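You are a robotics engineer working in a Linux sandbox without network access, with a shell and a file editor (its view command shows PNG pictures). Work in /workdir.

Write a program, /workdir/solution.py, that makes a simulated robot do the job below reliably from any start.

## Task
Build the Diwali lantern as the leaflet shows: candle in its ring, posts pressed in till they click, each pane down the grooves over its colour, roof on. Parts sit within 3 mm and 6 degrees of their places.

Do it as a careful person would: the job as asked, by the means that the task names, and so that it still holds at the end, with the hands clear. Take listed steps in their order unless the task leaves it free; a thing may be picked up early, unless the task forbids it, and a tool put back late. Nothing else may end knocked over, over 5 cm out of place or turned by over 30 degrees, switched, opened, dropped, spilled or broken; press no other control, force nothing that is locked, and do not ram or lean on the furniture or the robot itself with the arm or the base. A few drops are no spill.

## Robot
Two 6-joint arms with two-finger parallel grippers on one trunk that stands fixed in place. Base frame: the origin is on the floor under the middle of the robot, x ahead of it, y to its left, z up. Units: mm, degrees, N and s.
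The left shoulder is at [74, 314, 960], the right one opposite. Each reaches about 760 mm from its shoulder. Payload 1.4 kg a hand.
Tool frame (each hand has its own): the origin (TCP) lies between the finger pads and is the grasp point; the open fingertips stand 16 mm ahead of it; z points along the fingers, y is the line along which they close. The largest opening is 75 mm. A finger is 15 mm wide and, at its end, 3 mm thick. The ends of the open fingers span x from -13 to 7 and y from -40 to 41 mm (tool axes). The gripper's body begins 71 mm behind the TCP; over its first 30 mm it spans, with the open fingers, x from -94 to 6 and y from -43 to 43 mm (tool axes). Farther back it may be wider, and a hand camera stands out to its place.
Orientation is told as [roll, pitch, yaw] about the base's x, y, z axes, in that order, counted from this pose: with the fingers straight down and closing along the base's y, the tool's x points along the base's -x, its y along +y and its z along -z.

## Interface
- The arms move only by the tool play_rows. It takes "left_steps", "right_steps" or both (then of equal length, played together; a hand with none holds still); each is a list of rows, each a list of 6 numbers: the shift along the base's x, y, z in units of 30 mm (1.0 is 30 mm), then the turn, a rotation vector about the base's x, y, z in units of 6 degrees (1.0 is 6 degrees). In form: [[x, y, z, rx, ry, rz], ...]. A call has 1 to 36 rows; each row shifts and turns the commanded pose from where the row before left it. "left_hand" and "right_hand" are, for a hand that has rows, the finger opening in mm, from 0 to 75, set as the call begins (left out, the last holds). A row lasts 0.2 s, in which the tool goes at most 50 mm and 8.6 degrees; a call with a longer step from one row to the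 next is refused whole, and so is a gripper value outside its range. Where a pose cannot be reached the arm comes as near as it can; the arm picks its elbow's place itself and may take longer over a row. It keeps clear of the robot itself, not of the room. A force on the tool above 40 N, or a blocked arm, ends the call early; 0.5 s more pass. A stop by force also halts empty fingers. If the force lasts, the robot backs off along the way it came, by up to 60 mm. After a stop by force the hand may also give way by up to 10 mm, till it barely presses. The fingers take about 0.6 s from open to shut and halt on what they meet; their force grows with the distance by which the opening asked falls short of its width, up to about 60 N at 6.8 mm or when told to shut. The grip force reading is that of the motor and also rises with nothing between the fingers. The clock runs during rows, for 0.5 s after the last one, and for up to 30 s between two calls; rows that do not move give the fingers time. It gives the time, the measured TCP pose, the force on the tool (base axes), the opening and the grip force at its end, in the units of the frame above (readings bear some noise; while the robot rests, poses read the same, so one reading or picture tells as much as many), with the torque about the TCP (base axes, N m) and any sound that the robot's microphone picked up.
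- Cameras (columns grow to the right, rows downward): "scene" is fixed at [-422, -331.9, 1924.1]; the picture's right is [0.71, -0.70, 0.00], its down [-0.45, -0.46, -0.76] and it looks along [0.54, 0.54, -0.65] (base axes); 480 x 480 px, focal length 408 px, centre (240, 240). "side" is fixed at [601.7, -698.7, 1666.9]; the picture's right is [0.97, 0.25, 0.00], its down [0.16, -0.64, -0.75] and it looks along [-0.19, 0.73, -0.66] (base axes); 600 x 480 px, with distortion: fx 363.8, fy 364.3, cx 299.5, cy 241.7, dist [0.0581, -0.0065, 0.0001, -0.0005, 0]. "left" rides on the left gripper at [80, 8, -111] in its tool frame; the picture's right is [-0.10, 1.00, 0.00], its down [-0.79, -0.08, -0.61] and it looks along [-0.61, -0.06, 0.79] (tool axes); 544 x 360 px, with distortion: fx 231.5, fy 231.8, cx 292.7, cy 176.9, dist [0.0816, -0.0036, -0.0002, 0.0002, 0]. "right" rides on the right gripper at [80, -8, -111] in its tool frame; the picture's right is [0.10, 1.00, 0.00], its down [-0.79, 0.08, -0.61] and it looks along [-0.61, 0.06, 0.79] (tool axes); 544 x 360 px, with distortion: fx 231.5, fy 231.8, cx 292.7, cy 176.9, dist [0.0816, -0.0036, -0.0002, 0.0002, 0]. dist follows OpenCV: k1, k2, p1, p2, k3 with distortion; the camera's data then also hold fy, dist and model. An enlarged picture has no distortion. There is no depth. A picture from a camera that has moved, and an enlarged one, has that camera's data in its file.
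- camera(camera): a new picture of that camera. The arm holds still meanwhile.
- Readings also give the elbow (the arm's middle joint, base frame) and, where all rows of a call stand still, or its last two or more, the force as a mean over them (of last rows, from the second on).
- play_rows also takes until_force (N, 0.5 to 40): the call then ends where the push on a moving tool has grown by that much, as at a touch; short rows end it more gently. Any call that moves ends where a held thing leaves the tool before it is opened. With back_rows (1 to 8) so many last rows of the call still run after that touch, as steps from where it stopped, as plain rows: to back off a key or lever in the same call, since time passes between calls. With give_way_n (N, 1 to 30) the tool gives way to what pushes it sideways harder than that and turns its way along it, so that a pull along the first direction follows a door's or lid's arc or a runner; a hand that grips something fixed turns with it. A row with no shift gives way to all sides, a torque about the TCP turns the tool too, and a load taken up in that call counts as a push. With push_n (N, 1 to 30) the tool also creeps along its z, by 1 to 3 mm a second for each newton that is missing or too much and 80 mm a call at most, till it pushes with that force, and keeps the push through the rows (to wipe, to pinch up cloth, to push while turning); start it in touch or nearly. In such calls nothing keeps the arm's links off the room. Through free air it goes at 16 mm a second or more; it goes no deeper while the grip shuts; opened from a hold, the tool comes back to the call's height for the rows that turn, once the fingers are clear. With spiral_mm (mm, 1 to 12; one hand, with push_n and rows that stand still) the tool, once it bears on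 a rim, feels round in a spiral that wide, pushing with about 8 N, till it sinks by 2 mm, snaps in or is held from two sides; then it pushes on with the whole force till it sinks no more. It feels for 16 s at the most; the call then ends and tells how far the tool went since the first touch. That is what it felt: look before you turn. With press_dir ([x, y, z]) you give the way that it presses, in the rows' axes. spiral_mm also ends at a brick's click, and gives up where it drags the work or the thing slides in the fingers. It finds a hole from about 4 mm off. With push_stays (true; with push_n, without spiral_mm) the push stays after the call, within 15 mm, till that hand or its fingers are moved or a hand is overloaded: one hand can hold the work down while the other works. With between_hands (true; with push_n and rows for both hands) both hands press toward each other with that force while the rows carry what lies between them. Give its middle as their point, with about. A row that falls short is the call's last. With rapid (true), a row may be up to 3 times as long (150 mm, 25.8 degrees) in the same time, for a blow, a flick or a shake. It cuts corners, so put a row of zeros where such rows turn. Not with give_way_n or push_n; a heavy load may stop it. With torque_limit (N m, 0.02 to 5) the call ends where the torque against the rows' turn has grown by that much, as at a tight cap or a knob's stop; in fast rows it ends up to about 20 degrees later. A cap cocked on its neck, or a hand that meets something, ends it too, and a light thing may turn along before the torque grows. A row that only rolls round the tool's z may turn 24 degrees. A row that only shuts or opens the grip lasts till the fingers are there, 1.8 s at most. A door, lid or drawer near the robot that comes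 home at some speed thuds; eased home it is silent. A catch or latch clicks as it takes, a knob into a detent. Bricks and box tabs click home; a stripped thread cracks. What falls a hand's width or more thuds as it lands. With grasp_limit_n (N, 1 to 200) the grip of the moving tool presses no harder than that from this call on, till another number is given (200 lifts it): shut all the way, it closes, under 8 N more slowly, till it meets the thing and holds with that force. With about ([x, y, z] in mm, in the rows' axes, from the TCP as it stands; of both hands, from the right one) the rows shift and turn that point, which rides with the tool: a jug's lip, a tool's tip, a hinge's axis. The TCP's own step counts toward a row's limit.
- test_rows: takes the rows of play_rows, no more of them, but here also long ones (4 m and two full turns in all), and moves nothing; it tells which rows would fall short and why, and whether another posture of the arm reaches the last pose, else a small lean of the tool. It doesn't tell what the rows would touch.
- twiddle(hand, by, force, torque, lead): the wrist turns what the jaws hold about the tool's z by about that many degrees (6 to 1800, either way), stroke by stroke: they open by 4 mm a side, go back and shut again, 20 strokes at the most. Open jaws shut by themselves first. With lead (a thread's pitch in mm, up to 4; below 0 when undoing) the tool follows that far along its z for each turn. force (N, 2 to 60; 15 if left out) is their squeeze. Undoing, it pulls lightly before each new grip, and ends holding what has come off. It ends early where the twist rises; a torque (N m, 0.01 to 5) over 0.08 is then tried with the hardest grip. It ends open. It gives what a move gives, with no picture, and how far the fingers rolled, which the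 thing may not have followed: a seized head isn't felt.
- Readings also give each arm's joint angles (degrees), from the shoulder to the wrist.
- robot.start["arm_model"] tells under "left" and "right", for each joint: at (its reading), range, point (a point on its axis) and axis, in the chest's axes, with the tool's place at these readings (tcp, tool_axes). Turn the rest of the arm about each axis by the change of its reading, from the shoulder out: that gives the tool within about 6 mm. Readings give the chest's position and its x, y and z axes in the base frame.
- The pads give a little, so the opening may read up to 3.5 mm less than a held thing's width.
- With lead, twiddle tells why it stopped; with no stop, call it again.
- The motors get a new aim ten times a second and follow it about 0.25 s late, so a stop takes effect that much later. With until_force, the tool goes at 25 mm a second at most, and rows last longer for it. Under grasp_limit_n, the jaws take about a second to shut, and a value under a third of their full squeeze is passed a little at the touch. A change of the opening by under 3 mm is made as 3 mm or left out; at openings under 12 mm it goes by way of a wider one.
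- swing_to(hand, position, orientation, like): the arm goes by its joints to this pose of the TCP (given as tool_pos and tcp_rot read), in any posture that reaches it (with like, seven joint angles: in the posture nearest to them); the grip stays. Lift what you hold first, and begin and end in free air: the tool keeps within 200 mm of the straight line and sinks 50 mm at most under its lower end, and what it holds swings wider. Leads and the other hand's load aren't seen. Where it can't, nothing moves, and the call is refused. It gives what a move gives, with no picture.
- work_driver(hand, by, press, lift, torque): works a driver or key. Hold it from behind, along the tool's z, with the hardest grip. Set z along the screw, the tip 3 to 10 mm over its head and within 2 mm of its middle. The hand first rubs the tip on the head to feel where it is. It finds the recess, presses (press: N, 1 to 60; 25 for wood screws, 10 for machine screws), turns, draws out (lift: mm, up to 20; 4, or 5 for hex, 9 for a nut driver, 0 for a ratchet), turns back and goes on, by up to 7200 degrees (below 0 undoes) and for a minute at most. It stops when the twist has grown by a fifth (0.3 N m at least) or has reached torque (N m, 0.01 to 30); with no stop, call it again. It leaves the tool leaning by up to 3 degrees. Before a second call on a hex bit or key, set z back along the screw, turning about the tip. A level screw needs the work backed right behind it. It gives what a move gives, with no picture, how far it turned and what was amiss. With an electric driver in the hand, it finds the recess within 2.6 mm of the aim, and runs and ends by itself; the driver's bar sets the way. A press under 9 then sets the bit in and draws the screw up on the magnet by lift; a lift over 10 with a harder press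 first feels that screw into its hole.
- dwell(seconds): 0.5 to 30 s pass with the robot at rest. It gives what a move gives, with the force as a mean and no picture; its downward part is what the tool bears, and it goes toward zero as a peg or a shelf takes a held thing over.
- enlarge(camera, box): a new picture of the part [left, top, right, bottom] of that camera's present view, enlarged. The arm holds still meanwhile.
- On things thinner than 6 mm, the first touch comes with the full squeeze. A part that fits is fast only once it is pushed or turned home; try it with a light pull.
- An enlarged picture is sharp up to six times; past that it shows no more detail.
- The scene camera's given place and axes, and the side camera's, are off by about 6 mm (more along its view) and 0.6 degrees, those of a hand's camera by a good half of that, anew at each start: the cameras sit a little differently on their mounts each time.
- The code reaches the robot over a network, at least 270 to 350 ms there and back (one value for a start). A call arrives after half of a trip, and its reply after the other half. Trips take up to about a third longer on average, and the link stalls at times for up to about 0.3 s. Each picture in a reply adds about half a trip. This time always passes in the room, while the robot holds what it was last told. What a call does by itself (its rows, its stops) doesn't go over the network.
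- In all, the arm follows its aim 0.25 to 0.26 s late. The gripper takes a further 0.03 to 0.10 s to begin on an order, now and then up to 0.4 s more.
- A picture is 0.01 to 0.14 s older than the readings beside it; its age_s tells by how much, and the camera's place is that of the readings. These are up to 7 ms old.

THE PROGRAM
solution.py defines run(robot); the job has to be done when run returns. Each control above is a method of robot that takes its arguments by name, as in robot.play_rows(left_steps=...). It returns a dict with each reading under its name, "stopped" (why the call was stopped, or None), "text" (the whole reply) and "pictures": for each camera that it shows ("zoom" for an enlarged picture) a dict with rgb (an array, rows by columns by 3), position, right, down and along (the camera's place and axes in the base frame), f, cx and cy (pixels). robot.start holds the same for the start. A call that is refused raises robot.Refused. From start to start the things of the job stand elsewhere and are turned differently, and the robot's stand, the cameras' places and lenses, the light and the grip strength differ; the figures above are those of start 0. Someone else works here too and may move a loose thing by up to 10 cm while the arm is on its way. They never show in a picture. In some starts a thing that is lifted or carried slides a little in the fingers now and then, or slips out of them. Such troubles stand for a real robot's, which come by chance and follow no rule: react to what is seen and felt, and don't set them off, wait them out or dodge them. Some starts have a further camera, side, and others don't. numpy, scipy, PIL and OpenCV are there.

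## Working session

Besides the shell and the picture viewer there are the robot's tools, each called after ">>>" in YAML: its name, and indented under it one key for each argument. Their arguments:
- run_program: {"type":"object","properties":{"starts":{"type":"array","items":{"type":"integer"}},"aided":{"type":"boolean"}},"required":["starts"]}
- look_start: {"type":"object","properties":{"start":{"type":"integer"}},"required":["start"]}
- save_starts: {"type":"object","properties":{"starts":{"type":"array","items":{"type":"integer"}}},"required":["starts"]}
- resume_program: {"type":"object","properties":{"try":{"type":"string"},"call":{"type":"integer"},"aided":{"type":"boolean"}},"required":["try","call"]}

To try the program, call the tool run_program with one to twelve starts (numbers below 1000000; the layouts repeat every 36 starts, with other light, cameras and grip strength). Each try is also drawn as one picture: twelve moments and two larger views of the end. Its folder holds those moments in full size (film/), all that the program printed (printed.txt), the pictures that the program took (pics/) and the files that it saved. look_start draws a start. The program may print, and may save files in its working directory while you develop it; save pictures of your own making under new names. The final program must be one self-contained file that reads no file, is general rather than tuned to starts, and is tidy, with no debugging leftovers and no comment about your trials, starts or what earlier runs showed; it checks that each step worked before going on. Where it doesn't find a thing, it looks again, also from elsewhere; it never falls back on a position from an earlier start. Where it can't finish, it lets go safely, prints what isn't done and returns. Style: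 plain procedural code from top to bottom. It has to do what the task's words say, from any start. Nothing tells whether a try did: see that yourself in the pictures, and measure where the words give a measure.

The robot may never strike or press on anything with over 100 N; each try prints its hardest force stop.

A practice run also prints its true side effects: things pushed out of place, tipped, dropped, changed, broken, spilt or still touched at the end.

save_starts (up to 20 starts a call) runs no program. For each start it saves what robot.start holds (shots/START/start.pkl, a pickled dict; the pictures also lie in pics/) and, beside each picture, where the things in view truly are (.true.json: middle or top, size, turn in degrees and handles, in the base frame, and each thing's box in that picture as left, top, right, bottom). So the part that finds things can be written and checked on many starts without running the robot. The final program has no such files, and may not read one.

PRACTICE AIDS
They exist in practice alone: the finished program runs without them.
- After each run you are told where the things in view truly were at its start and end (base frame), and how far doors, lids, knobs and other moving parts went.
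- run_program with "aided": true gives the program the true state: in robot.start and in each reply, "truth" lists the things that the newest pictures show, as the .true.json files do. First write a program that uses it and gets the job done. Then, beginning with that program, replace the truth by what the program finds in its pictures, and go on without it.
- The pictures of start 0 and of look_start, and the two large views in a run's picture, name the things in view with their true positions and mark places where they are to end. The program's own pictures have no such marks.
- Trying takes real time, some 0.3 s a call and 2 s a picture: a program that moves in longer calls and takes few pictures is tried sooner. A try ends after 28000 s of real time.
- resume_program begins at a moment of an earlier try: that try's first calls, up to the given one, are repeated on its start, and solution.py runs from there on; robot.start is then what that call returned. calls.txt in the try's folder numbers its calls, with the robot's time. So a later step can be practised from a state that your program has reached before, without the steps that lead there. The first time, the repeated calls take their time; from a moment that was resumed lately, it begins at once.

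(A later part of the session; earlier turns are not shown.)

```bash
cd /workdir && cat src/c_vision.py src/d_models.py
```

```text
# ---------------------------------------------------------------- edge models

def make_model(solids=(), prints=(), spacing=2.0):
    """Edge samples of convex solids (corner lists) and of flat printed outlines (corners, normal)."""
    edges, hulls = [], []
    for corners in solids:
        hull = ConvexHull(corners)
        hulls.append(np.unique(hull.equations.round(4), axis=0))
        for face, (ends, others) in enumerate(zip(hull.simplices, hull.neighbors)):
            for k, other in enumerate(others):
                n1, n2 = hull.equations[face, :3], hull.equations[other, :3]
                if other > face and n1 @ n2 < 0.9995:
                    edges.append((hull.points[ends[k - 1]], hull.points[ends[k - 2]], n1, n2, n1 @ n2 < 0.93))
    for corners, normal in prints:
        edges += [(a, b, normal, normal, True) for a, b in zip(corners, np.roll(corners, 1, 0))]
    rows = []
    for a, b, n1, n2, crisp in edges:
        length = norm(b - a)
        count = int(np.ceil(length / spacing / max(1, (length / 12) ** 0.5)))
        if length > 1.2:
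            rows += [np.r_[a + (b - a) * (k + 0.5) / count, (b - a) / length, n1, n2, crisp] for k in range(count)]
    corners = np.vstack(list(solids) + [c for c, _ in prints])
    middle = (corners.min(0) + corners.max(0)) / 2
    return {"samples": np.array(rows), "hulls": hulls, "middle": middle, "reach": norm(corners - middle, axis=1).max()}


def combine(pieces):
    """One model from (model, pose) pairs."""
    samples, hulls = [], []
    for model, T in pieces:
        s, R = model["samples"], T[:3, :3]
        samples.append(np.c_[apply(T, s[:, :3]), s[:, 3:6] @ R.T, s[:, 6:9] @ R.T, s[:, 9:12] @ R.T, s[:, 12]])
        hulls += [planes @ inv(T) for planes in model["hulls"]]
    samples = np.vstack(samples)
    middle = samples[:, :3].mean(0)
    return {"samples": samples, "hulls": hulls, "middle": middle, "reach": norm(samples[:, :3] - middle, axis=1).max() + 3}


def hidden(model, T, eye, points):
    """Which points the model, at pose T, hides from the eye."""
    back = inv(T)
    eye, points = apply(back, eye), apply(back, points)
    rays = eye - points
    rays /= norm(rays, axis=1)[:, None]
    covered = np.zeros(len(points), bool)
    near = np.flatnonzero(norm(np.cross(model["middle"] - points, rays), axis=1) < model["reach"])
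    for planes in model["hulls"]:
        height = points[near] @ planes[:, :3].T + planes[:, 3] + 0.03
        rate = rays[near] @ planes[:, :3].T + 1e-9
        enter = np.where(rate < 0, -height / rate, 0).max(1)
        leave = np.where(rate > 0, -height / rate, 1e9).min(1)
        covered[near] |= leave > np.maximum(enter, 0) + 0.1
    return covered


def project(view, points):
    c = (points - view["pose"][:3, 3]) @ view["pose"][:3, :3]
    return c[..., :2] / np.maximum(c[..., 2:], 1) * view["f"] + view["centre"]


def in_picture(view, uv, margin=3):
    return ((uv > margin) & (uv < np.array(view["rgb"].shape[1::-1]) - 1 - margin)).all(-1)


def visible(view, model, T, others):
    """The model's edge samples that this view can show: points and directions in the model's frame."""
    s = model["samples"]
    eye = view["pose"][:3, 3]
    rays = apply(inv(T), eye) - s[:, :3]
    rays /= norm(rays, axis=1)[:, None]
    f1, f2 = (rays * s[:, 6:9]).sum(1), (rays * s[:, 9:12]).sum(1)
    drawn = np.where(s[:, 12] > 0, np.maximum(f1, f2) > 0.08, f1 * f2 < 0)
    s = s[drawn & in_picture(view, project(view, apply(T, s[:, :3])))]
    for blocker, pose in [(model, T)] + list(others) + [(m, view["pose"] @ P) for m, P in view["hand"]]:
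        s = s[~hidden(blocker, pose, eye, apply(T, s[:, :3]))]
    return s[:, :3], s[:, 3:6]


def outline(view, T, points, directions):
    """Pixels and pixel normals of edge samples."""
    uv = project(view, apply(T, points))
    along = project(view, apply(T, points + 0.1 * directions)) - uv
    along /= norm(along, axis=1)[:, None] + 1e-9
    return uv, np.c_[-along[:, 1], along[:, 0]]


def sample(image, uv):
    flat = uv.reshape(len(uv), -1, 2).astype(np.float32)
    values = cv2.remap(image, flat, None, cv2.INTER_LINEAR, borderMode=cv2.BORDER_CONSTANT)
    return values.reshape(uv.shape[:-1] + image.shape[2:])


def add_edges(view):
    """Stores the picture's colour gradients and its edge directions (doubled angle, 0 to 1 long)."""
    logs = np.log(view["rgb"].astype(np.float32) + 20)
    opponent = logs @ np.float32([[0.33, 0.8, 0.4], [0.33, -0.8, 0.4], [0.33, 0, -0.8]])
    opponent = cv2.GaussianBlur(opponent, (0, 0), 0.9)
    gx, gy = cv2.Sobel(opponent, -1, 1, 0) / 8, cv2.Sobel(opponent, -1, 0, 1) / 8
    xx, yy, xy = (gx * gx).sum(2), (gy * gy).sum(2), (gx * gy).sum(2)
    power = xx + yy
    view["floor"] = max(3 * np.sqrt(np.percentile(power, 25)), 0.008)
    view["tensor"] = np.dstack([xx, xy, yy])
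    scale = cv2.dilate(power, np.ones((5, 5))) + view["floor"] ** 2 * 2
    view["field"] = np.dstack([xx - yy, 2 * xy]) / scale[..., None]


def search(views, seen, T, frame, spans, step):
    """The pose on a grid round T (spans along and about the frame's axes) that meets the most edges."""
    points = np.vstack([p for p, _ in seen])
    local = apply(inv(frame) @ T, points)
    levers = [np.sqrt((np.delete(local, k, 1) ** 2).sum(1).mean()) for k in range(3)]
    steps = np.r_[step, step, step, np.degrees(step / np.array(levers))]
    axes = [np.linspace(-s, s, 2 * int(np.ceil(s / d)) + 1) for s, d in zip(spans, steps)]
    grid = np.array(list(itertools.product(*axes)))
    poses = frame @ pose_of(grid) @ inv(frame) @ T
    score, count = np.zeros(len(grid)), 0
    for view, (points, directions) in zip(views, seen):
        if len(points) < 8:
            continue
        chosen = np.random.default_rng(0).permutation(len(points))[:250]
        points, normals = points[chosen], outline(view, T, points[chosen], directions[chosen])[1]
        doubled = np.c_[normals[:, 0] ** 2 - normals[:, 1] ** 2, 2 * normals[:, 0] * normals[:, 1]]
        pixels = view["f"] / norm(apply(T, points.mean(0)) - view["pose"][:3, 3])
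        field = cv2.GaussianBlur(view["field"], (0, 0), max(0.5, 0.4 * step * pixels))
        relative = (inv(view["pose"]) @ poses)[:, :3].astype(np.float32)
        points = np.c_[points, np.ones(len(points))].T.astype(np.float32)
        for k in range(0, len(grid), 4000):
            c = relative[k:k + 4000] @ points
            uv = np.moveaxis(c[:, :2] / np.maximum(c[:, 2:], 1), 1, 2) * view["f"] + np.float32(view["centre"])
            score[k:k + 4000] += np.einsum("gnk,nk->g", sample(field, uv), doubled)
        count += points.shape[1]
    score *= 1 - 0.1 * ((grid / (np.array(spans) + 1e-9)) ** 2).mean(1)
    return poses[score.argmax()]


def nearest_edges(view, uv, normals, radius):
    """For each sample, how far along its normal the likeliest edge lies, and how clear it is."""
    offsets = np.arange(-np.ceil(radius) - 1, np.ceil(radius) + 1.1, 0.5)
    spots = uv[:, None] + offsets[:, None] * normals[:, None]
    along = np.c_[normals[:, 1], -normals[:, 0]][:, None]
    tensor = sum(sample(view["tensor"], spots + k * along) for k in (-1.2, 0, 1.2)) / 3
    nx, ny = normals[:, :1], normals[:, 1:]
    across = tensor[..., 0] * nx * nx + 2 * tensor[..., 1] * nx * ny + tensor[..., 2] * ny * ny
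    slope = np.sqrt(np.maximum(across, 0))
    aligned = across > 0.75 * (tensor[..., 0] + tensor[..., 2])
    peak = (slope[:, 1:-1] >= slope[:, :-2]) & (slope[:, 1:-1] > slope[:, 2:]) & aligned[:, 1:-1]
    clear = peak * np.clip(slope[:, 1:-1] / view["floor"] - 0.7, 0, None)
    clear /= clear + 1.5
    best = (clear * np.exp(-(offsets[1:-1] / radius) ** 2)).argmax(1)
    rows = np.arange(len(uv))
    a, b, c = slope[rows, best], slope[rows, best + 1], slope[rows, best + 2]
    return offsets[best + 1] + 0.25 * np.clip((c - a) / (2 * b - a - c + 1e-9), -1, 1), clear[rows, best]


def fit(views, model, T, trust, spans=None, step=1.0, frame=None, others=()):
    """Fits the model to the views from pose T; trust and spans refer to the frame's six axes.

    Returns the pose, the share of its edges that the pictures show, and the pose's covariance."""
    frame = T if frame is None else frame
    seen = [visible(view, model, T, others) for view in views]
    if sum(len(p) for p, _ in seen) < 16:
        return T, 0.0, np.diag(np.square(trust))
    start = T
    if spans is not None:
        T = search(views, seen, T, frame, spans, step)
    stiffness = np.diag(1 / np.square(trust))
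    for stage, radius in enumerate((1.5 * step, step, 0.7 * step, 0.5, 0.4, 0.4)):
        if stage in (0, 3):
            seen = [visible(view, model, T, others) for view in views]
        here = T @ inv(start) @ frame
        slopes, gaps, weights, scales = [], [], [], []
        for view, (points, directions) in zip(views, seen):
            if len(points) < 4:
                continue
            uv, normals = outline(view, T, points, directions)
            pixels = view["f"] / norm(apply(T, points.mean(0)) - view["pose"][:3, 3])
            gap, clear = nearest_edges(view, uv, normals, max(radius * pixels, 1.5))
            nudged = here @ pose_of(0.01 * np.eye(6)) @ inv(here) @ T
            slopes.append(np.array([((project(view, apply(N, points)) - uv) * normals).sum(1) / 0.01 for N in nudged]).T)
            gaps.append(gap)
            weights.append(clear)
            scales.append(np.full(len(gap), max(0.45 * radius * pixels, 0.6)))
        if not gaps:
            return start, 0.0, inv(stiffness)
        J, gap, weight, scale = map(np.concatenate, (slopes, gaps, weights, scales))
        drift = difference(np.eye(4), inv(frame) @ here)
        x = np.zeros(6)
        for _ in range(6):
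            w = 0.25 * weight / (1 + ((gap - J @ x) / scale) ** 2) ** 2 / scale ** 2
            information = J.T @ (J * w[:, None]) + stiffness
            x = np.linalg.solve(information, J.T @ (w * gap) - stiffness @ drift)
        T = here @ pose_of(x) @ inv(here) @ T
    share = ((abs(gap - J @ x) < 1.6 * scale) & (weight > 0.2)).mean()
    return T, share, inv(information)


# ---------------------------------------------------------------- the kit

def ring(radius, z, count, start=0.0):
    a = np.radians(start + np.arange(count) * 360 / count)
    return np.c_[radius * np.cos(a), radius * np.sin(a), np.full(count, z)]


def around(points):
    """Six copies, 60 degrees apart."""
    return [apply(turn("z", 60 * k), points) for k in range(6)]


def mirrored(points):
    return np.array([(x, s * y, z) for x, y, z in points for s in (1, -1)], float)


def base_model():
    """Origin in the middle of the top face; side k faces 60 k degrees."""
    marks = [np.array([(a, -20.3, 0.8), (b, -20.3, 0.8), (b, 20.3, 0.8), (a, 20.3, 0.8)]) for a, b in ((40.3, 57.95), (63.3, 73.9))]
    flat = around(marks[0]) + around(marks[1]) + around(ring(5.93, 0, 6, 30) + SOCKETS[0]) + [ring(23.5, 8, 24), ring(21, 8, 24)]
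    return make_model([np.vstack([ring(87.7, 0, 6, 30), ring(87.7, -13.6, 6, 30)])], [(m, (0, 0, 1)) for m in flat], 1.6)


def post_model():
    """Origin where the peg meets the body; grooves face 30, 90, ... degrees."""
    section = [(10.57, 0)] + [apply(turn("z", -30), (r, 1.89, 0))[:2] for r in (5.88, 10.03)]
    rib = mirrored([(x, y, z) for x, y in section for z in (0, 106.8)] + [(10, 2.04, 112), (6.5, 0.3, 112)])
    core = np.vstack([ring(6.79, z, 6) for z in (0, 112)])
    peg = np.vstack([ring(5.7, 0, 6, 30), ring(5.7, -8.5, 6, 30), ring(4.3, -10, 6, 30)])
    return make_model([core, peg] + around(rib))


def pane_model(half=28.35, across=20.25, up=20.3, apart=32.85, middle=53.1):
    """Origin in the middle of the lower edge; the faces look along x."""
    sheet = mirrored([(x, y, z) for x in (-1.5, 1.5) for y, z in ((half - 3, 0), (half, 3), (half, 105), (half - 3, 108))])
    petal = np.array([(0, 0.14, 0), (0, 0.58, 0.16), (0, 1, 0), (0, 0.58, -0.16)])
    return make_model([sheet], [(apply(turn("x", 45 * k), petal) * (0, size * across, size * up) + (1.5 * face, 0, z), (face, 0, 0))
                                for size, z in ((0.52, middle - apart), (1, middle), (0.52, middle + apart)) for k in range(8) for face in (1, -1)], 4)


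def roof_model():
    """Origin in the middle of the lower rim; sides face as the base's do."""
    cover = np.vstack([ring(86.6, 0, 6, 30), ring(86.6, 11.6, 6, 30), ring(8, 42.3, 6, 30)])
    knob = np.vstack([ring(10.74, 51.6, 24), ring(10.74, 65, 24), ring(3.3, 74, 24)])
    return make_model([cover, knob])


def candle_model():
    """Origin in the middle of the foot."""
    flame = np.vstack([ring(2.5, 44, 24), ring(4.2, 50, 24), ring(0.8, 62, 24)])
    return make_model([np.vstack([ring(19, 0, 32), ring(18.8, 41.2, 32)]), flame], [(ring(15.1, 41.6, 24), (0, 0, 1))])


SOCKETS = ring(70, 0, 6, 30)
BASE, POST, PANE, ROOF, CANDLE = base_model(), post_model(), pane_model(), roof_model(), candle_model()
FINGER_CORNERS = np.array([(4.3, 0, 16), (4.3, 3.05, 16), (-7.1, 0, 15.6), (-7.1, 3.05, 15.6),
                           (11, 0, -57), (11, 11.25, -57), (-63.4, 0, -57), (-63.4, 3.05, -57)])
FINGER = make_model([FINGER_CORNERS])
PALM = make_model([mirrored([(x, 50, z) for x in (-94, 14) for z in (-60, -170)])])
FLIP = np.diag([1.0, -1, 1, 1])


def gripper(hand):
    """The hand's solids, with their poses in the tool frame."""
    half = shift(0, ARMS[hand]["width"] / 2, 0)
    return [(FINGER, half), (FINGER, FLIP @ half), (PALM, np.eye(4))]


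def look(robot, hand, points=None, pad=8):
    """An undistorted picture from the hand's camera, zoomed in on these points if any are given."""
    arm = ARMS[hand]
    pose = tool(hand) @ arm["mount"]
    box = np.array([0, 0, 544, 360.0])
    if points is not None:
        c = apply(inv(pose), points)
        ray = c[:, :2] / np.maximum(c[:, 2:], 20)
        uv = np.clip(ray * (1 + 0.08 * (ray ** 2).sum(1)[:, None]) * 231.5 + (292.7, 176.9), 0, box[2:])
        half = box[2:] / 2 * np.clip(((np.ptp(uv, axis=0) + 2 * pad) / box[2:]).max(), 1 / 6, 1)
        middle = np.clip((uv.min(0) + uv.max(0)) / 2, half, box[2:] - half)
        box = np.r_[middle - half, middle + half]
    picture = robot.enlarge(camera=hand, box=box.round().astype(int).tolist())["pictures"]["zoom"]
    view = {"rgb": np.asarray(picture["rgb"], np.uint8), "pose": pose, "f": picture["f"], "q": arm["q"].copy(), "white": arm["white"],
            "centre": np.array([picture["cx"], picture["cy"]]),
            "hand": [(model, inv(pose) @ tool(h) @ T) for h in (hand, OTHER[hand]) for model, T in gripper(h)]}
    add_edges(view)
    dbg("look", hand, view)  #DBG
    return view


def viewpoint(hand, target, heading, tilt, distance, roll=0, aim=21):
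    """The tool pose from which the camera sees the target at this distance, aim degrees clear of the fingertips."""
    T = turn("z", heading) @ turn("x", roll) @ pointing(0, tilt)
    return shift(*(target - apply(T @ ARMS[hand]["mount"] @ turn("x", aim), (0, 0, distance)))) @ T
```

```bash
cd /workdir && cat src/e_find.py src/f_calib.py
```

```text
# ---------------------------------------------------------------- finding things by colour

HUES = {"pink": (322, 20), "green": (148, 32), "yellow": (48, 13)}


def ramp(value, low, high):
    return np.clip((value - low) / (high - low), 0, 1)


def colour_maps(view):
    """How much each pixel looks like each colour of the kit; the grey fingers give the white balance."""
    if "maps" in view:
        return view["maps"]
    hsv = cv2.cvtColor(cv2.GaussianBlur(view["rgb"] / view["white"], (0, 0), 0.8).astype(np.float32), cv2.COLOR_RGB2HSV)
    hue, strength, value = hsv[..., 0], hsv[..., 1], hsv[..., 2] / np.percentile(hsv[..., 2], 85)

    def like(middle, width, weakest):
        return ramp(abs(wrap(hue - middle)), width + 5, width - 3) * ramp(strength, weakest - 0.08, weakest + 0.04) * ramp(value, 0.1, 0.2)

    maps = {name: like(*HUES[name], 0.5 if name == "yellow" else 0.35) for name in HUES}
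    maps["vivid"] = np.max(list(maps.values()), 0)
    maps["dark"] = ramp(value, 0.72, 0.55) * ramp(strength, 0.45, 0.3)
    maps["red"], maps["gold"], maps["flame"] = like(358, 12, 0.35), like(36, 18, 0.62), like(36, 11, 0.42) * ramp(value, 0.6, 0.8)
    maps["pale"] = ramp(value, 0.55, 0.75) * ramp(strength, 0.3, 0.18)
    maps["bright"] = ramp(value / cv2.medianBlur(hsv[..., 2] / np.percentile(hsv[..., 2], 85), 5), 1.0, 1.1)
    maps["open"] = np.ones(hue.shape, np.float32)
    for model, T in view["hand"]:
        corners = apply(view["pose"] @ T, model["samples"][:, :3])
        corners = corners[apply(inv(view["pose"]), corners)[:, 2] > 15]
        if len(corners):
            cv2.fillConvexPoly(maps["open"], cv2.convexHull(project(view, corners).astype(np.int32)), 0)
    view["maps"] = {name: (image * maps["open"]).astype(np.float32) for name, image in maps.items()}
    return view["maps"]


def scan(views, pattern, z, yaws=(0,), step=4.0, apart=30, most=8):
    """The likeliest places for a thing standing at height z, as (score, pose), the best first.

    The pattern lists (colour, wanted or not, points in the thing's frame)."""
    x, y = np.meshgrid(np.arange(170, 720, step), np.arange(-640, 640, step), indexing="ij")
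    spots = np.c_[x.ravel(), y.ravel(), np.full(x.size, z)]
    best, best_yaw = np.zeros(len(spots)), np.zeros(len(spots))
    for yaw in yaws:
        logs, weights = np.zeros(len(spots)), np.zeros(len(spots))
        for view in views:
            maps = colour_maps(view)
            first = apply(turn("z", yaw), pattern[0][2])
            tried = np.flatnonzero(in_picture(view, project(view, spots + first.mean(0))))
            score, weight = np.ones(len(tried)), np.ones(len(tried))
            for colour, wanted, points in pattern:
                live = np.flatnonzero((score > 0.05) & (weight > 0))
                for part in np.array_split(live, len(live) // 20000 + 1) if len(live) else ():
                    uv = project(view, spots[tried[part], None] + apply(turn("z", yaw), points))
                    free = sample(maps["open"], uv).mean(1)
                    share = sample(maps[colour], uv).mean(1) / (free + 1e-6)
                    score[part] *= share if wanted else 1 - 0.7 * share
                    weight[part] = np.minimum(weight[part], ramp(free, 0.55, 0.9))
            logs[tried] += weight * np.sqrt(score)
            weights[tried] += weight
        total = (logs / np.maximum(weights, 1)) ** 2
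        best_yaw[total > best] = yaw
        best = np.maximum(best, total)
    best = cv2.GaussianBlur(best.reshape(x.shape), (0, 0), 0.7).ravel()
    found = []
    while len(found) < most and best.max() > 0.1:
        k = best.argmax()
        found.append((best[k], standing(*spots[k], best_yaw[k])))
        best[norm(spots - spots[k], axis=1) < apart] = 0
    return found


def column(heights, y=0):
    return np.array([(0, y, z) for z in heights], float)


MARKS = ((0, 40.3, 57.95), (0, 63.3, 73.9), (1, -20.3, 20.3))
BASE_LOOKS = [("vivid", True, np.vstack(around([(49, -13, 0), (49, 13, 0), (68, -13, 0), (68, 13, 0)]))),
              ("dark", True, np.vstack([ring(r, 0, 6, 30) for r in (31, 54, 80)] + [ring(32, 0, 6)]))]
POST_LOOKS = [("gold", True, column(range(25, 110, 12))), ("gold", True, ring(3, 110, 4)), ("gold", False, ring(19, 112, 10))]
ROOF_LOOKS = [("red", True, np.vstack([ring(76, 16, 6, 30), ring(64, 17, 6), ring(40, 32, 6)])), ("red", False, ring(88, 6, 6))]
CANDLE_LOOKS = [("flame", True, column((48, 51, 54))), ("pale", True, ring(16, 42, 12)), ("flame", False, ring(14, 50, 8)),
                ("red", False, ring(30, 30, 12))]


def pane_looks(colour):
    return [(colour, True, mirrored([(0, 21, z) for z in (75, 88, 101)])), (colour, False, mirrored([(0, 36, z) for z in (75, 88, 101)])),
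            (colour, False, mirrored([(0, 15, 119)]))]


def white_of(view):
    """The colour of the fingers in a wide picture, scaled to a mean of one."""
    pad = [(x, 0, z) for z in range(-45, -10, 2) for x in range(-20, 0, 2)]
    colour = np.vstack([sample(view["rgb"], project(view, apply(view["pose"] @ T, pad))) for _, T in view["hand"][:2]]).mean(0)
    return colour / colour.mean()


def ray_frame(view, point):
    """A frame at the point whose z runs toward the camera."""
    z = view["pose"][:3, 3] - point
    z /= norm(z)
    y = np.cross(z, view["pose"][:3, 0])
    y /= norm(y)
    T = shift(*point)
    T[:3, :3] = np.c_[np.cross(y, z), y, z]
    return T


def overlay_base(view, T):
    """Lays the base's colour marks over those in the picture, from a rough pose."""
    x, y = np.meshgrid(np.arange(26, 76, 3.0), np.arange(-36, 37, 3.0))
    side = np.c_[x.ravel(), y.ravel(), np.zeros(x.size)][(abs(y) < 0.577 * x).ravel()]
    frame, maps = ray_frame(view, T[:3, 3]), colour_maps(view)
    pixels = view["f"] / norm(T[:3, 3] - view["pose"][:3, 3])
    points, guess = apply(inv(frame) @ T, np.vstack(around(side))), np.zeros(6)
    for blur in (5.0, 2.5):
        image = cv2.GaussianBlur(maps["vivid"], (0, 0), blur * pixels * 0.9)
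        band = [ndtr((side[:, k] - a) / blur) - ndtr((side[:, k] - b) / blur) for k, a, b in MARKS]
        wanted = np.tile((band[0] + band[1]) * band[2], 6)
        usable = sample(cv2.erode(maps["open"], np.ones((7, 7)), borderValue=0), project(view, apply(frame @ pose_of(guess), points)))

        def misfit(g):
            return np.r_[(sample(image, project(view, apply(frame @ pose_of(g - 100), points))) - wanted) * usable,
                         (g - 100) / [30, 30, 60, 8, 8, 10] * 0.4]

        guess = least_squares(misfit, guess + 100, diff_step=0.005, loss="cauchy", f_scale=0.2, max_nfev=15).x - 100
    return frame @ pose_of(guess) @ inv(frame) @ T


def find_base(view, heights):
    """The base in one picture, with no idea where it is; None if it is not there."""
    places = [p for z in heights for p in scan([view], BASE_LOOKS, z, range(0, 60, 10), 5.0, most=1)]
    for _, T in sorted(places, key=lambda p: -p[0])[:3]:
        T, share, _ = fit([view], BASE, overlay_base(view, T), [15, 15, 15, 4, 4, 4], None, 1.5)
        if share > 0.45 and lean_of(T) < 12:
            return T
    return None


# ---------------------------------------------------------------- calibration

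def fit_mount(view, hand):
    """Corrects the camera's place on the hand from a picture of the open fingers."""
    arm = ARMS[hand]
    corners = FINGER_CORNERS + (0, arm["width"] / 2, 0)
    fingers, T = make_model([corners, corners * (1, -1, 1)], spacing=1.0), view["pose"] @ inv(arm["mount"])
    bare = [dict(view, hand=[])]
    T = fit(bare, fingers, T, [4, 4, 4, 0.3, 0.3, 0.3], [10, 10, 9, 0, 0, 0], 0.7, ray_frame(view, T[:3, 3]))[0]
    T, share, _ = fit(bare, fingers, T, [4, 4, 4, 0.3, 0.3, 0.3], None, 0.5)
    if share > 0.5:
        arm["mount"] = inv(T) @ view["pose"]
    return share > 0.5


def calibrate(sightings):
    """Finds the joints' offsets from sightings (hand, joint angles, base in the camera, covariance) of the base.

    Returns the base's pose."""
    def seen(hand, q, M):
        return forward(hand, q) @ ARMS[hand]["mount"] @ M

    poses = [seen(hand, q + ARMS[hand]["offset"], M) for hand, q, M, _ in sightings]
    guess = standing(*np.median([T[:3, 3] for T in poses], 0), yaw_of(poses[0]))
    terms = []
    for (hand, q, M, spread), T in zip(sightings, poses):
        M = M @ turn("z", 60 * round((yaw_of(guess) - yaw_of(T)) / 60))
        J = np.array([difference(seen(hand, q, M), seen(hand, q + d, M)) for d in 0.15 * np.eye(6)])
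        axes = np.kron(np.eye(2), T[:3, :3])
        terms.append((hand, q, M, inv(np.linalg.cholesky(J.T @ J + axes @ spread @ axes.T + np.diag([0.3] * 3 + [0.01] * 3)))))

    def misfit(x):
        offsets, B = dict(zip(HANDS, x[:12].reshape(2, 6))), guess @ standing(*x[12:])
        return np.concatenate([W @ difference(B, seen(hand, q + offsets[hand], M)) for hand, q, M, W in terms] + [x[:12] / 2.0])

    result = least_squares(misfit, np.zeros(16), loss="soft_l1", f_scale=2)
    for hand, offset in zip(HANDS, result.x[:12].reshape(2, 6)):
        ARMS[hand]["offset"] = offset
    dbg("calib", result.x, result.fun)  #DBG
    return guess @ standing(*result.x[12:])
```

```bash
cd /workdir && cat src/g_plan.py
```

```text
# ---------------------------------------------------------------- planning

# For each kind: upright columns (x, y, top, radius) that hold it, how high it is gripped and with which point of
# the pads, the angle at which it repeats, its width, the opening and force to take it, and its lowest point.
KINDS = {
    "base": dict(model=BASE, columns=[(0, 0, 8, 24), (0, 0, 0, 88)], grip=0.5, pad=(1, 0, 16), repeat=15,
                 width=47, opening=64, force=40, foot=-14),
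    "candle": dict(model=CANDLE, columns=[(0, 0, 42, 19), (0, 0, 62, 5)], grip=27, pad=(-2, 0, 4), repeat=15,
                   width=38, opening=66, force=30, foot=0, play=(0.9, 0.9)),
    "post": dict(model=POST, columns=[(0, 0, 112, 10.6)], grip=90, pad=(-3, 0, 4), repeat=60,
                 width=20, opening=46, force=200, foot=-10, play=(0.9, 0.9)),
    "pane": dict(model=PANE, columns=[(0, y, 108, 4) for y in range(-24, 25, 12)], grip=93, pad=(-2, 0, 8), repeat=180,
                 width=56.7, opening=75, force=25, foot=0, play=(0.7, 1.3)),
    "roof": dict(model=ROOF, columns=[(0, 0, 74, 11), (0, 0, 33, 45), (0, 0, 16, 87)], grip=58, pad=(-2, 0, 7), repeat=60,
                 width=21.5, opening=55, force=200, foot=0, play=(1, 1))}
# Heights over the seat: to measure at, to feel whether it has entered, and to let go at.
SEATING = {"candle": (19, -1, -1), "post": (21, 2, 0), "pane": (121, 99, 33), "roof": (21, -1, -1)}
FIXTURES = {"post": make_model([mirrored([(x, 30, z) for x in (-30, 30) for z in (-0.1, -14)])]),
            "pane": make_model([mirrored([(x, 35, z) for x in (-8, 8) for z in (0, 21)])])}
BODY = np.array([(80, 0, -111, 24), (45, 0, -112, 18), (-44, 0, -150, 45), (-44, 0, -215, 45)]
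                + [(x, y, -90, 32) for x in (-18, -62) for y in (-22, 22)], float)
FINGERS = np.array([(x, y, z, r) for x, z, r in ((-3, 2, 16), (-20, -40, 30)) for y in (-40, 40)], float)
PARTS = []


def placed_at(T, balls):
    balls = np.asarray(balls, float)
    return np.c_[apply(T, balls[:, :3]), balls[:, 3]]


def standing_parts(but=None):
    held = [arm["load"] for arm in ARMS.values()]
    return [p for p in PARTS if p["pose"] is not None and not any(p is other for other in held + [but])]


def columns_of(parts):
    return np.vstack([[(0, 0, 0, 1)]] + [placed_at(p["pose"], KINDS[p["kind"]]["columns"]) for p in parts])


def clearance(balls, columns):
    aside = np.maximum(norm(balls[:, None, :2] - columns[:, :2], axis=2) - columns[:, 3], 0)
    return (np.hypot(aside, np.maximum(balls[:, None, 2] - columns[:, 2], 0)) - balls[:, 3:]).min()


def slack(hand, T, columns):
    """Roughly how many mm the hand keeps from the parts, the robot's own body and the end of its reach."""
    balls = placed_at(T, BODY)
    x, y, z = balls[0, :3]
    return min(3 * margin(hand, T), clearance(balls, columns), max(x - 185, z - 897),
               np.hypot(x - 60, abs(y) - 300) - 94, T[0, 3] - 215)


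def hands_apart(A, B):
    a, b = placed_at(A, np.vstack([BODY, FINGERS])), placed_at(B, np.vstack([BODY, FINGERS]))
    return (norm(a[:, None, :3] - b[:, :3], axis=2) - a[:, 3:] - b[:, 3]).min()


def grip_on(kind, tilt, heading=0):
    """The tool's pose in the part's frame."""
    return shift(0, 0, KINDS[kind]["grip"]) @ pointing(heading, tilt) @ shift(*-np.array(KINDS[kind]["pad"], float))


def raised(hand, T, z):
    """The pose lifted to height z, and drawn in toward the arm as far as that needs."""
    T = shift(0, 0, max(z - T[2, 3], 0)) @ T
    inward = standing(0, 0, 0, bearing(hand, T[:3, 3]))[:3, 0] * -10
    for _ in range(9):
        if inverse(hand, T)[2] > -52:
            break
        T = shift(*inward) @ T
    return T


def way_out(hand, kind, pose, grip, rise, columns):
    """The tool's poses from a part's place up to carrying height, and the slack on that way."""
    T = pose @ grip
    hanging = T[2, 3] - pose[2, 3] - KINDS[kind]["foot"]
    poses = [T, shift(0, 0, rise) @ T]
    poses.append(raised(hand, poses[1], columns[:, 2].max() + 18 + hanging))
    room = min(slack(hand, P, columns) for P in poses)
    if room > -20 and norm(poses[2][:2, 3] - T[:2, 3]) > 1:
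        foot = [(x, y, KINDS[kind]["foot"] + r, r) for x, y, _, r in KINDS[kind]["columns"]]
        room = min(room, *[clearance(placed_at(P @ inv(grip), foot), columns) for P in between(hand, poses[1], poses[2], 20)])
    return poses, room


def turns_for(hand, pose, repeat):
    """The turns about its own axis that leave a part looking the same and suit the arm."""
    ahead = bearing(hand, pose[:3, 3]) - yaw_of(pose)
    return [a for a in range(0, 360, repeat) if abs(wrap(a - ahead)) < 100]


def plan_carry(hand, part, goal, lift, lower):
    """The tilt that serves best both where the part stands and at its goal, as (slack, tilt, turn here, turn there)."""
    kind, columns, plans = part["kind"], columns_of(standing_parts(part)), []
    for tilt in range(-5, 56, 5):
        ends = []
        for pose, rise in ((part["pose"], lift), (goal, lower)):
            ends.append(max((min(way_out(hand, kind, pose @ turn("z", a), grip_on(kind, tilt), rise, columns)[1], 15)
                             - 0.01 * abs(wrap(yaw_of(pose) + a - bearing(hand, pose[:3, 3]))), a)
                            for a in turns_for(hand, pose, KINDS[kind]["repeat"])))
        plans.append((min(ends)[0] - 0.3 * abs(tilt - 18), min(ends)[0], tilt, ends[0][1], ends[1][1]))
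    return max(plans)[1:]


def plan_watch(hand, target, work):
    """A pose from which the idle hand sees the target well and keeps clear of the working hand's poses."""
    columns, parts, plans = columns_of(standing_parts()), standing_parts(), []
    across = yaw_of(work[-1] @ DOWN) + 90
    for heading, tilt, distance in itertools.product(np.arange(0, 121, 15) * -HANDS[hand], (15, 25, 35), (330, 390, 450, 510)):
        T = viewpoint(hand, target, heading, tilt, distance, aim=12)
        room = min(slack(hand, T, columns), T[2, 3] - columns[:, 2].max() - 45, 12)
        if room > -10:
            room = min(room, *[hands_apart(T, P) - 78 for P in work])
            plans.append((room - distance / 60 - abs(wrap(heading - across, 180)) / 15, T))
    plans = sorted(plans, key=lambda plan: -plan[0])[:12]
    spots = target + ring(9, 0, 6)

    def merit(plan):
        eye = (plan[1] @ ARMS[hand]["mount"])[:3, 3]
        return plan[0] - 8 * np.any([hidden(KINDS[p["kind"]]["model"], p["pose"], eye, spots) for p in parts], 0).mean()

    return max(plans, key=merit)[1]
```

```bash
cd /workdir && cat src/h_handle.py
```

```text
# ---------------------------------------------------------------- handling

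class Trouble(Exception):
    """A step did not work."""


def part_of(kind):
    return next(p for p in PARTS if p["kind"] == kind)


def level(T):
    return standing(*T[:3, 3], yaw_of(T))


def set_base(T):
    """Notes where the base is, and with it all that is built on it."""
    for part in PARTS:
        if part["seat"] is not None:
            part["pose"] = level(T) @ part["seat"]


def occluders(*but):
    return [(KINDS[p["kind"]]["model"], p["pose"]) for p in PARTS if p["pose"] is not None and not any(p is b for b in but)]


def extent(part, low=-20, high=200):
    """Points that span the part between two of its own heights."""
    points = KINDS[part["kind"]]["model"]["samples"][:, :3]
    return apply(part["pose"], points[(points[:, 2] > low) & (points[:, 2] < high)])


def checked(reply):
    if reply["stopped"]:
        raise Trouble("a move was cut short: " + reply["stopped"])
    return reply


def travel(robot, hand, T, **options):
    """Takes the empty hand to a pose by way of a height that clears the parts."""
    safe = columns_of(standing_parts())[:, 2].max() + 50
    poses = [raised(hand, P, safe) for P in (tool(hand), T)] + [T]
    poses = [P for P, last in zip(poses, [tool(hand)] + poses) if norm(difference(last, P)) > 2]
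    if poses:
        checked(move(robot, hand, poses, **options))


def park(robot, hand):
    travel(robot, hand, shift(290, 430 * HANDS[hand], 1000) @ pointing(25 * HANDS[hand], 10))


def check_standing(robot, hand, part, span=8):
    """Measures a standing part in a close picture; says whether it is there."""
    kind = part["kind"]
    view = look(robot, hand, extent(part), 14)
    others = occluders(part) + ([(FIXTURES[kind], part["pose"])] if kind in FIXTURES else [])
    model, spin = KINDS[kind]["model"], 0 if kind == "candle" else 4
    T, share, _ = fit([view], model, part["pose"], [5, 5, 2, 0.7, 0.7, 3], [span, span, 3, 0, 0, spin], 1.2, others=others)
    dbg("standing", kind, view["id"], part["pose"], T, share)  #DBG
    if share > 0.45:
        part["pose"] = T
    return share > 0.45


def take(robot, hand, part, tilt, spin):
    """Looks at the part from just above it, comes down round it and grips it."""
    kind = KINDS[part["kind"]]
    grip = grip_on(part["kind"], tilt, spin)
    drop = max(c[2] for c in kind["columns"]) - kind["grip"] + 24
    for _ in range(3):
        before = part["pose"]
        travel(robot, hand, shift(0, 0, drop) @ level(before) @ grip, **{hand + "_hand": kind["opening"]})
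        if not check_standing(robot, hand, part):
            raise Trouble("the %s is not where it was" % part["kind"])
        if norm(difference(before, part["pose"])[:2]) < 7:
            break
    checked(land(robot, hand, level(part["pose"]) @ grip, drop - 8, free=part["kind"] != "base"))
    reply = set_fingers(robot, hand, 0, grasp_limit_n=kind["force"])
    if abs(ARMS[hand]["width"] - kind["width"] + 1) > 3.5:
        let_go(robot, hand, part)
        raise Trouble("the fingers missed the " + part["kind"])
    part["grip"] = inv(part["pose"]) @ tool(hand)
    centred = apply(inv(part["grip"]), (0, 0, kind["grip"]))[1]
    part["grip"] = part["grip"] @ shift(0, centred, 0)
    ARMS[hand]["load"] = part


def let_go(robot, hand, part):
    """Takes the strain off the arm, opens the fingers and rises clear."""
    glide(robot, hand, [ARMS[hand]["q"]] * 2)
    set_fingers(robot, hand, KINDS[part["kind"]]["opening"])
    ARMS[hand]["load"] = None
    move(robot, hand, [raised(hand, shift(0, 0, 25) @ tool(hand), 0)], 12)


def check_held(robot, hand, part, view=None):
    """Measures how the part sits in the fingers. Returns the covariance, in the part's axes."""
    part["pose"] = tool(hand) @ inv(part["grip"])
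    view = view or look(robot, hand, extent(part), 20)
    model, pads = KINDS[part["kind"]]["model"], part["pose"] @ grip_on(part["kind"], 0)
    pads[:3, :3] = level(tool(hand) @ DOWN)[:3, :3]
    for spans, step in (([2, 1, 4, 0, 2, 0], 1.0), ([8, 1, 30, 0, 12, 0], 1.6)):
        T = fit([view], model, part["pose"], [3, 1.5, 3, 2, 3, 2], spans, step, pads)[0]
        T, share, spread = fit([view], model, T, [3, 3, 3, 2, 2, 2], None, 0.6)
        dbg("held", part["kind"], view["id"], part["pose"], T, share)  #DBG
        if share > 0.55:
            part["pose"], part["grip"] = T, inv(T) @ tool(hand)
            return spread
    raise Trouble("the %s is not seen in the fingers" % part["kind"])


def lantern():
    """The base with the posts that are in it: these parts, and their joint model."""
    parts = [p for p in PARTS if p["seat"] is not None and p["kind"] in ("base", "post")]
    return parts, combine([(KINDS[p["kind"]]["model"], p["seat"]) for p in parts])


def along_ray(view, T):
    """The covariance, in T's axes, that a small error of scale adds to a fit."""
    ray = np.r_[apply(inv(T), view["pose"][:3, 3]), 0, 0, 0] * 0.003
    return np.outer(ray, ray) + np.diag([0.08] * 3 + [0.15] * 3) ** 2


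def measure(robot, hand, part, seat):
    """Where the held part is, seen from its seat: both hands' cameras measure it against the lantern."""
    base, model = part_of("base"), KINDS[part["kind"]]["model"]
    built, frame = lantern()
    part["pose"] = tool(hand) @ inv(part["grip"])
    near = look(robot, hand, np.vstack([extent(part), apply(part["pose"], ring(50, -15, 8))]), 6)
    far = look(robot, OTHER[hand], np.vstack([extent(p) for p in built] + [extent(part, high=60)]), 4)
    spreads = [check_held(robot, hand, part, near)]
    T, share, spread = fit([far], model, part["pose"], [3, 3, 3, 1, 1, 1], [5, 5, 4, 0, 0, 0], 1.2, others=occluders(part))
    poses, spreads = [part["pose"], T], spreads + [spread if share > 0.4 else 100 * np.eye(6)]
    information, total, shares = np.zeros((6, 6)), np.zeros(6), []
    for view, P, spread in zip((near, far), poses, spreads):
        B, seen, doubt = fit([view], frame, base["pose"], [3, 3, 3, 0.6, 0.6, 1], [5, 5, 3, 0, 0, 0], 1.2, P, occluders(*built))
        if seen < 0.45:
            B, doubt = base["pose"], np.diag([3, 3, 3, 0.6, 0.6, 1]) ** 2
        weight = inv(spread + doubt + along_ray(view, P))
        x = difference(np.eye(4), inv(B @ seat) @ P)
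        information, total, shares = information + weight, total + weight @ x, shares + [seen]
        dbg("measure", part["kind"], view["id"], P, B, share, seen, x, np.sqrt(np.diag(inv(weight))))  #DBG
    if max(shares) < 0.45:
        raise Trouble("the base is not where it was")
    x = np.linalg.solve(information, total)
    set_base(part["pose"] @ inv(pose_of(x)) @ inv(seat))
    dbg("fused", part["kind"], x, np.sqrt(np.diag(inv(information))))  #DBG
    return x


def line_up(robot, hand, part, seat, hover):
    """Brings the held part to hover right over its seat. Returns the tool's pose that would seat it."""
    goal = part_of("base")["pose"] @ seat @ part["grip"]
    for attempt in range(8):
        checked(land(robot, hand, shift(0, 0, hover) @ goal, 8))
        x = measure(robot, hand, part, seat)
        goal = part["pose"] @ inv(pose_of(x)) @ part["grip"]
        if norm(x[:2] / KINDS[part["kind"]]["play"]) < 1 + 0.15 * attempt and abs(x[2] - hover) < 5 and norm(x[3:5]) < 1.2:
            return goal
    raise Trouble("the %s would not line up" % part["kind"])


def above(hand, goal):
    return tool(hand)[2, 3] - goal[2, 3]


def clicked(reply):
    return "snap" in reply["heard"] or "click" in reply["heard"]


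def press(robot, hand, goal):
    """Pushes a post down ever harder; says whether it clicked."""
    for force in (6, 12, 18, 24, 30, 34):
        aim = shift(0, 0, -above(hand, goal) - 1) @ tool(hand)
        reply = glide(robot, hand, [joints_for(hand, aim)] * 3, 3, push=force)
        dbg("press", force, above(hand, goal), reply["heard"], reply["stopped"])  #DBG
        if clicked(reply) or reply["stopped"]:
            return clicked(reply)
    return False


def check_seated(robot, hand, part, seat, span=3):
    """How far a part is off its seat, as this hand's camera shows it; None if it is not there."""
    base, (built, frame) = part_of("base"), lantern()
    part["pose"] = base["pose"] @ seat
    view = look(robot, hand, np.vstack([extent(p) for p in built + [part]]), 4)
    B, seen, _ = fit([view], frame, base["pose"], [3, 3, 3, 0.6, 0.6, 1], [6, 6, 3, 0, 0, 2], 1.2, others=occluders(*built))
    T, share, _ = fit([view], KINDS[part["kind"]]["model"], B @ seat, [1, 1, 5, 1, 1, 2], [0, 0, span, 0, 0, 0], 1.0,
                      others=[(model, B @ inv(base["pose"]) @ P) for model, P in occluders(part)])
    x = difference(np.eye(4), inv(B @ seat) @ T)
    dbg("seated", part["kind"], view["id"], T, B, share, seen, x)  #DBG
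    return x if min(share, seen) > 0.4 else None


def fit_part(robot, hand, part, seat):
    """Carries a part to its seat on the lantern and puts it in."""
    name, base = part["kind"], part_of("base")
    hover, entry, release = SEATING[name]
    low = shift(0, 0, release) @ base["pose"] @ seat
    _, tilt, here, there = plan_carry(hand, part, low, 35, max(hover - release, 80))
    seat, grip = seat @ turn("z", there - here), grip_on(name, tilt, here)
    columns = columns_of(standing_parts(part))
    inward = way_out(hand, name, shift(0, 0, release) @ base["pose"] @ seat, grip, max(hover - release, 80), columns)[0]
    work = inward + [part["pose"] @ grip, shift(0, 0, hover - release) @ inward[0]]
    dbg("plan", name, _, tilt, here, there)  #DBG
    watch = plan_watch(OTHER[hand], apply(base["pose"] @ seat, (0, 0, hover - 8)), work)
    take(robot, hand, part, tilt, here)
    outward = way_out(hand, name, part["pose"], part["grip"], 35, columns)[0]
    checked(move(robot, hand, outward[1:2], 12))
    checked(move(robot, hand, outward[2:]))
    check_held(robot, hand, part)
    travel(robot, OTHER[hand], watch, **{OTHER[hand] + "_hand": 75})
    inward = way_out(hand, name, shift(0, 0, release) @ base["pose"] @ seat, part["grip"], max(hover - release + 12, 80), columns)[0]
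    checked(move(robot, hand, inward[:0:-1]))
    for _ in range(5):
        goal = line_up(robot, hand, part, seat, hover)
        checked(sink(robot, hand, above(hand, goal) - entry))
        dbg("entry", name, above(hand, goal) - entry, difference(goal, tool(hand)))  #DBG
        if above(hand, goal) - entry < 4.5:
            break
        checked(move(robot, hand, [shift(0, 0, hover + 4) @ goal], 8))
    else:
        raise Trouble("the %s would not go in" % name)
    if name == "post" and not press(robot, hand, goal):
        raise Trouble("the post did not click")
    if name == "pane":
        checked(sink(robot, hand, above(hand, goal) - release, 8))
        dbg("lowered", name, above(hand, goal) - release, difference(goal, tool(hand)))  #DBG
    let_go(robot, hand, part)
    part["seat"], part["pose"] = seat, base["pose"] @ seat
    travel(robot, hand, raised(hand, tool(hand), columns_of(standing_parts())[:, 2].max() + 50))
    part["seat"] = None
    check_seated(robot, OTHER[hand], part, seat)
    part["seat"] = seat


def move_base(robot, goal):
    """Slides the base by its ring to where both arms reach all round it."""
    base = part_of("base")
    start, columns, plans = level(base["pose"]), columns_of(standing_parts(base)), []
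    there = standing(*goal[:2, 3], start[2, 3] + 0.5, yaw_of(start))
    way = [there, there @ turn("z", wrap(yaw_of(goal) - yaw_of(start), 60))]
    for hand, tilt in itertools.product(HANDS, range(0, 36, 5)):
        for spin in turns_for(hand, start, 15):
            poses = [P @ grip_on("base", tilt, spin) for P in [start] + way]
            room = min(slack(hand, P, columns) for P in poses + between(hand, poses[0], poses[1], 30))
            plans.append((min(room, 25) - 0.3 * abs(tilt - 5) - 0.02 * abs(wrap(yaw_of(start) + spin - bearing(hand, start[:3, 3]))), hand, tilt, spin))
    _, hand, tilt, spin = max(plans)
    dbg("plan", "base", max(plans))  #DBG
    take(robot, hand, base, tilt, spin)
    checked(move(robot, hand, [P @ base["grip"] for P in way], 10))
    set_base(tool(hand) @ inv(base["grip"]))
    let_go(robot, hand, base)
    if not check_standing(robot, hand, base):
        raise Trouble("the base is not where it was put")
    set_base(base["pose"])
    park(robot, hand)
```

```bash
cd /workdir && cat src/i_survey.py p3.py src/z_dbg.py
```

```text
# ---------------------------------------------------------------- survey

def sight_base(robot, hand, B, sightings):
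    """Looks at the base from five very different postures and notes each sighting."""
    b, columns = B[:3, 3], np.array([(0, 0, 0, 1.0)])
    poses = [viewpoint(hand, b, bearing(hand, b) + d, tilt, distance, roll)
             for d, tilt, distance, roll in itertools.product((-35, 0, 35), (5, 20, 35), (300, 360), (-12, 12))]
    poses = [T for T in poses if slack(hand, T, columns) > 8 and T[2, 3] > b[2] + 180]
    Q = np.array([inverse(hand, T) for T in poses])
    chosen = [norm(Q - Q.mean(0), axis=1).argmax()]
    while len(chosen) < 5:
        chosen.append(np.min([norm(Q - Q[k], axis=1) for k in chosen], 0).argmax())
    for k in sorted(chosen, key=lambda k: Q[k, 5]):
        move(robot, hand, [poses[k]])
        view = look(robot, hand, b + ring(115, 0, 8))
        T = find_base(view, [b[2]])
        if T is not None:
            T, _, spread = fit([view], BASE, T, [15, 15, 15, 4, 4, 4])
            sightings.append((hand, view["q"], inv(view["pose"]) @ T, spread))
            b = T[:3, 3]


def get_bearings(robot):
    """Calibrates the cameras and the arms on the fingers and the base. Returns the base's pose."""
    for hand in HANDS:
        park(robot, hand)
    B, sightings = None, []
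    for hand, side in HANDS.items():
        mounted = False
        for x, y, heading, tilt in ((330, 200, -25, 15), (290, 130, -15, 0), (370, 200, -35, 10), (300, 260, -50, 5)):
            move(robot, hand, [shift(x, y * side, 1005) @ pointing(heading * side, tilt)], **{hand + "_hand": 75})
            mounted = mounted or fit_mount(look(robot, hand, apply(tool(hand), [(0, 50, 20), (0, -50, 20), (0, 0, -15)])), hand)
            view = look(robot, hand)
            view["white"] = ARMS[hand]["white"] = white_of(view)
            B = find_base(view, range(700, 850, 35)) if B is None else B
            if mounted and B is not None:
                sight_base(robot, hand, B, sightings)
                break
        park(robot, hand)
    if min(sum(s[0] == hand for s in sightings) for hand in HANDS) < 3:
        raise Trouble("the base was not found")
    return calibrate(sightings)


def things(r,n): return sorted([t for t in r['truth'] if n in t['name']],key=lambda t:t['centre'])
def run(robot):
  import pickle
  try:
    wake(robot); st=robot.start; dbg('truth',st['truth'])
    B=get_bearings(robot)
    b=things(st,'base')[0]; B=B@turn('z',60*round((b['yaw']-yaw_of(B))/60)); G=B@inv(standing(*b['centre'][:2],767,b['yaw'])); dbg('gauge',G)
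    def add(kind,T,colour=None): PARTS.append(dict(kind=kind,pose=G@T,seat=None,colour=colour)); return PARTS[-1]
    base=add('base',inv(G)@B); base['seat']=np.eye(4)
    c=things(st,'candle')[0]; candle=add('candle',standing(*c['centre'][:2],753))
    c=things(st,'roof')[0]; roof=add('roof',standing(*c['centre'][:2],753,c['yaw']))
    posts=[add('post',standing(*c['centre'][:2],767,30)) for c in sorted(things(st,'post'),key=lambda c:(c['centre'][0],-c['centre'][1]))]
    panes=[add('pane',standing(*c['centre'][:2],753,0),c['name'].split()[0]) for c in things(st,'pane')]
    for h,s in HANDS.items():
        t=B[:3,3]+(40,210*s,20)
        for d in (-35,0,35):
            C=[viewpoint(h,t,bearing(h,t)+d,tilt,dist) for tilt in(5,15,25,35) for dist in (400,360,320)]
            T=max(C,key=lambda T:min(slack(h,T,columns_of([])),T[2,3]-B[2,3]-170,8)+T[2,3]/1000)
            move(robot,h,[T]); dbg('tag','survey'); look(robot,h); dbg('tag','x')
        park(robot,h)
    x=max(340,panes[0]['pose'][0,3]+40); y=np.clip(0,panes[0]['pose'][1,3]+130,posts[1]['pose'][1,3]-120)
    move_base(robot,standing(x,y,B[2,3],bearing('right',(x,y))))
    travel(robot,'right',viewpoint('right',base['pose'][:3,3],bearing('right',base['pose'][:3,3]),15,330))
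    v=look(robot,'right',extent(base)); m=colour_maps(v)
    marks=[max(HUES,key=lambda c:sample(m[c],project(v,apply(base['pose']@turn('z',60*k),[(49,y,0) for y in(-8,0,8)]))).sum()) for k in range(6)]; print(marks)
    park(robot,'right')
    fit_part(robot,'left',candle,np.eye(4))
    for p,s in zip(posts,sorted(SOCKETS,key=lambda s:-norm(apply(base['pose'],s)[:2]-(60,300)))):
        fit_part(robot,'left',p,standing(*s,0))
    free=list(range(6)); park(robot,'left')
    for p in panes:
        k=min([k for k in free if marks[k]==p['colour']],key=lambda k:norm((base['pose']@turn('z',60*k)@shift(60,0,0))[:2,3]-(60,-300))); free.remove(k)
        fit_part(robot,'right',p,turn('z',60*k)@shift(60.62,0,0))
    fit_part(robot,'right',roof,shift(0,0,103))
    for h in HANDS: park(robot,h)
  except Trouble as e: print('TROUBLE',e)
  finally:
    pickle.dump(LOG,open('log.pkl','wb'))


LOG = []
def dbg(kind, *a):
    if kind == 'play':
        h, r = a; LOG.append(dict(kind=kind, h=h, cmd=ARMS[h]['command'].copy(), tool=tool(h), r={k: v for k, v in r.items() if k != 'pictures'}))
    elif kind == 'look':
        h, v = a; v['id'] = sum(l['kind'] == 'look' for l in LOG)
        LOG.append(dict(kind=kind, h=h, width=ARMS[h]['width'], mount=ARMS[h]['mount'].copy(), **{k: np.copy(v[k]) for k in ('pose', 'f', 'q', 'centre', 'id')}))
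    else:
        LOG.append(dict(kind=kind, a=a))
```

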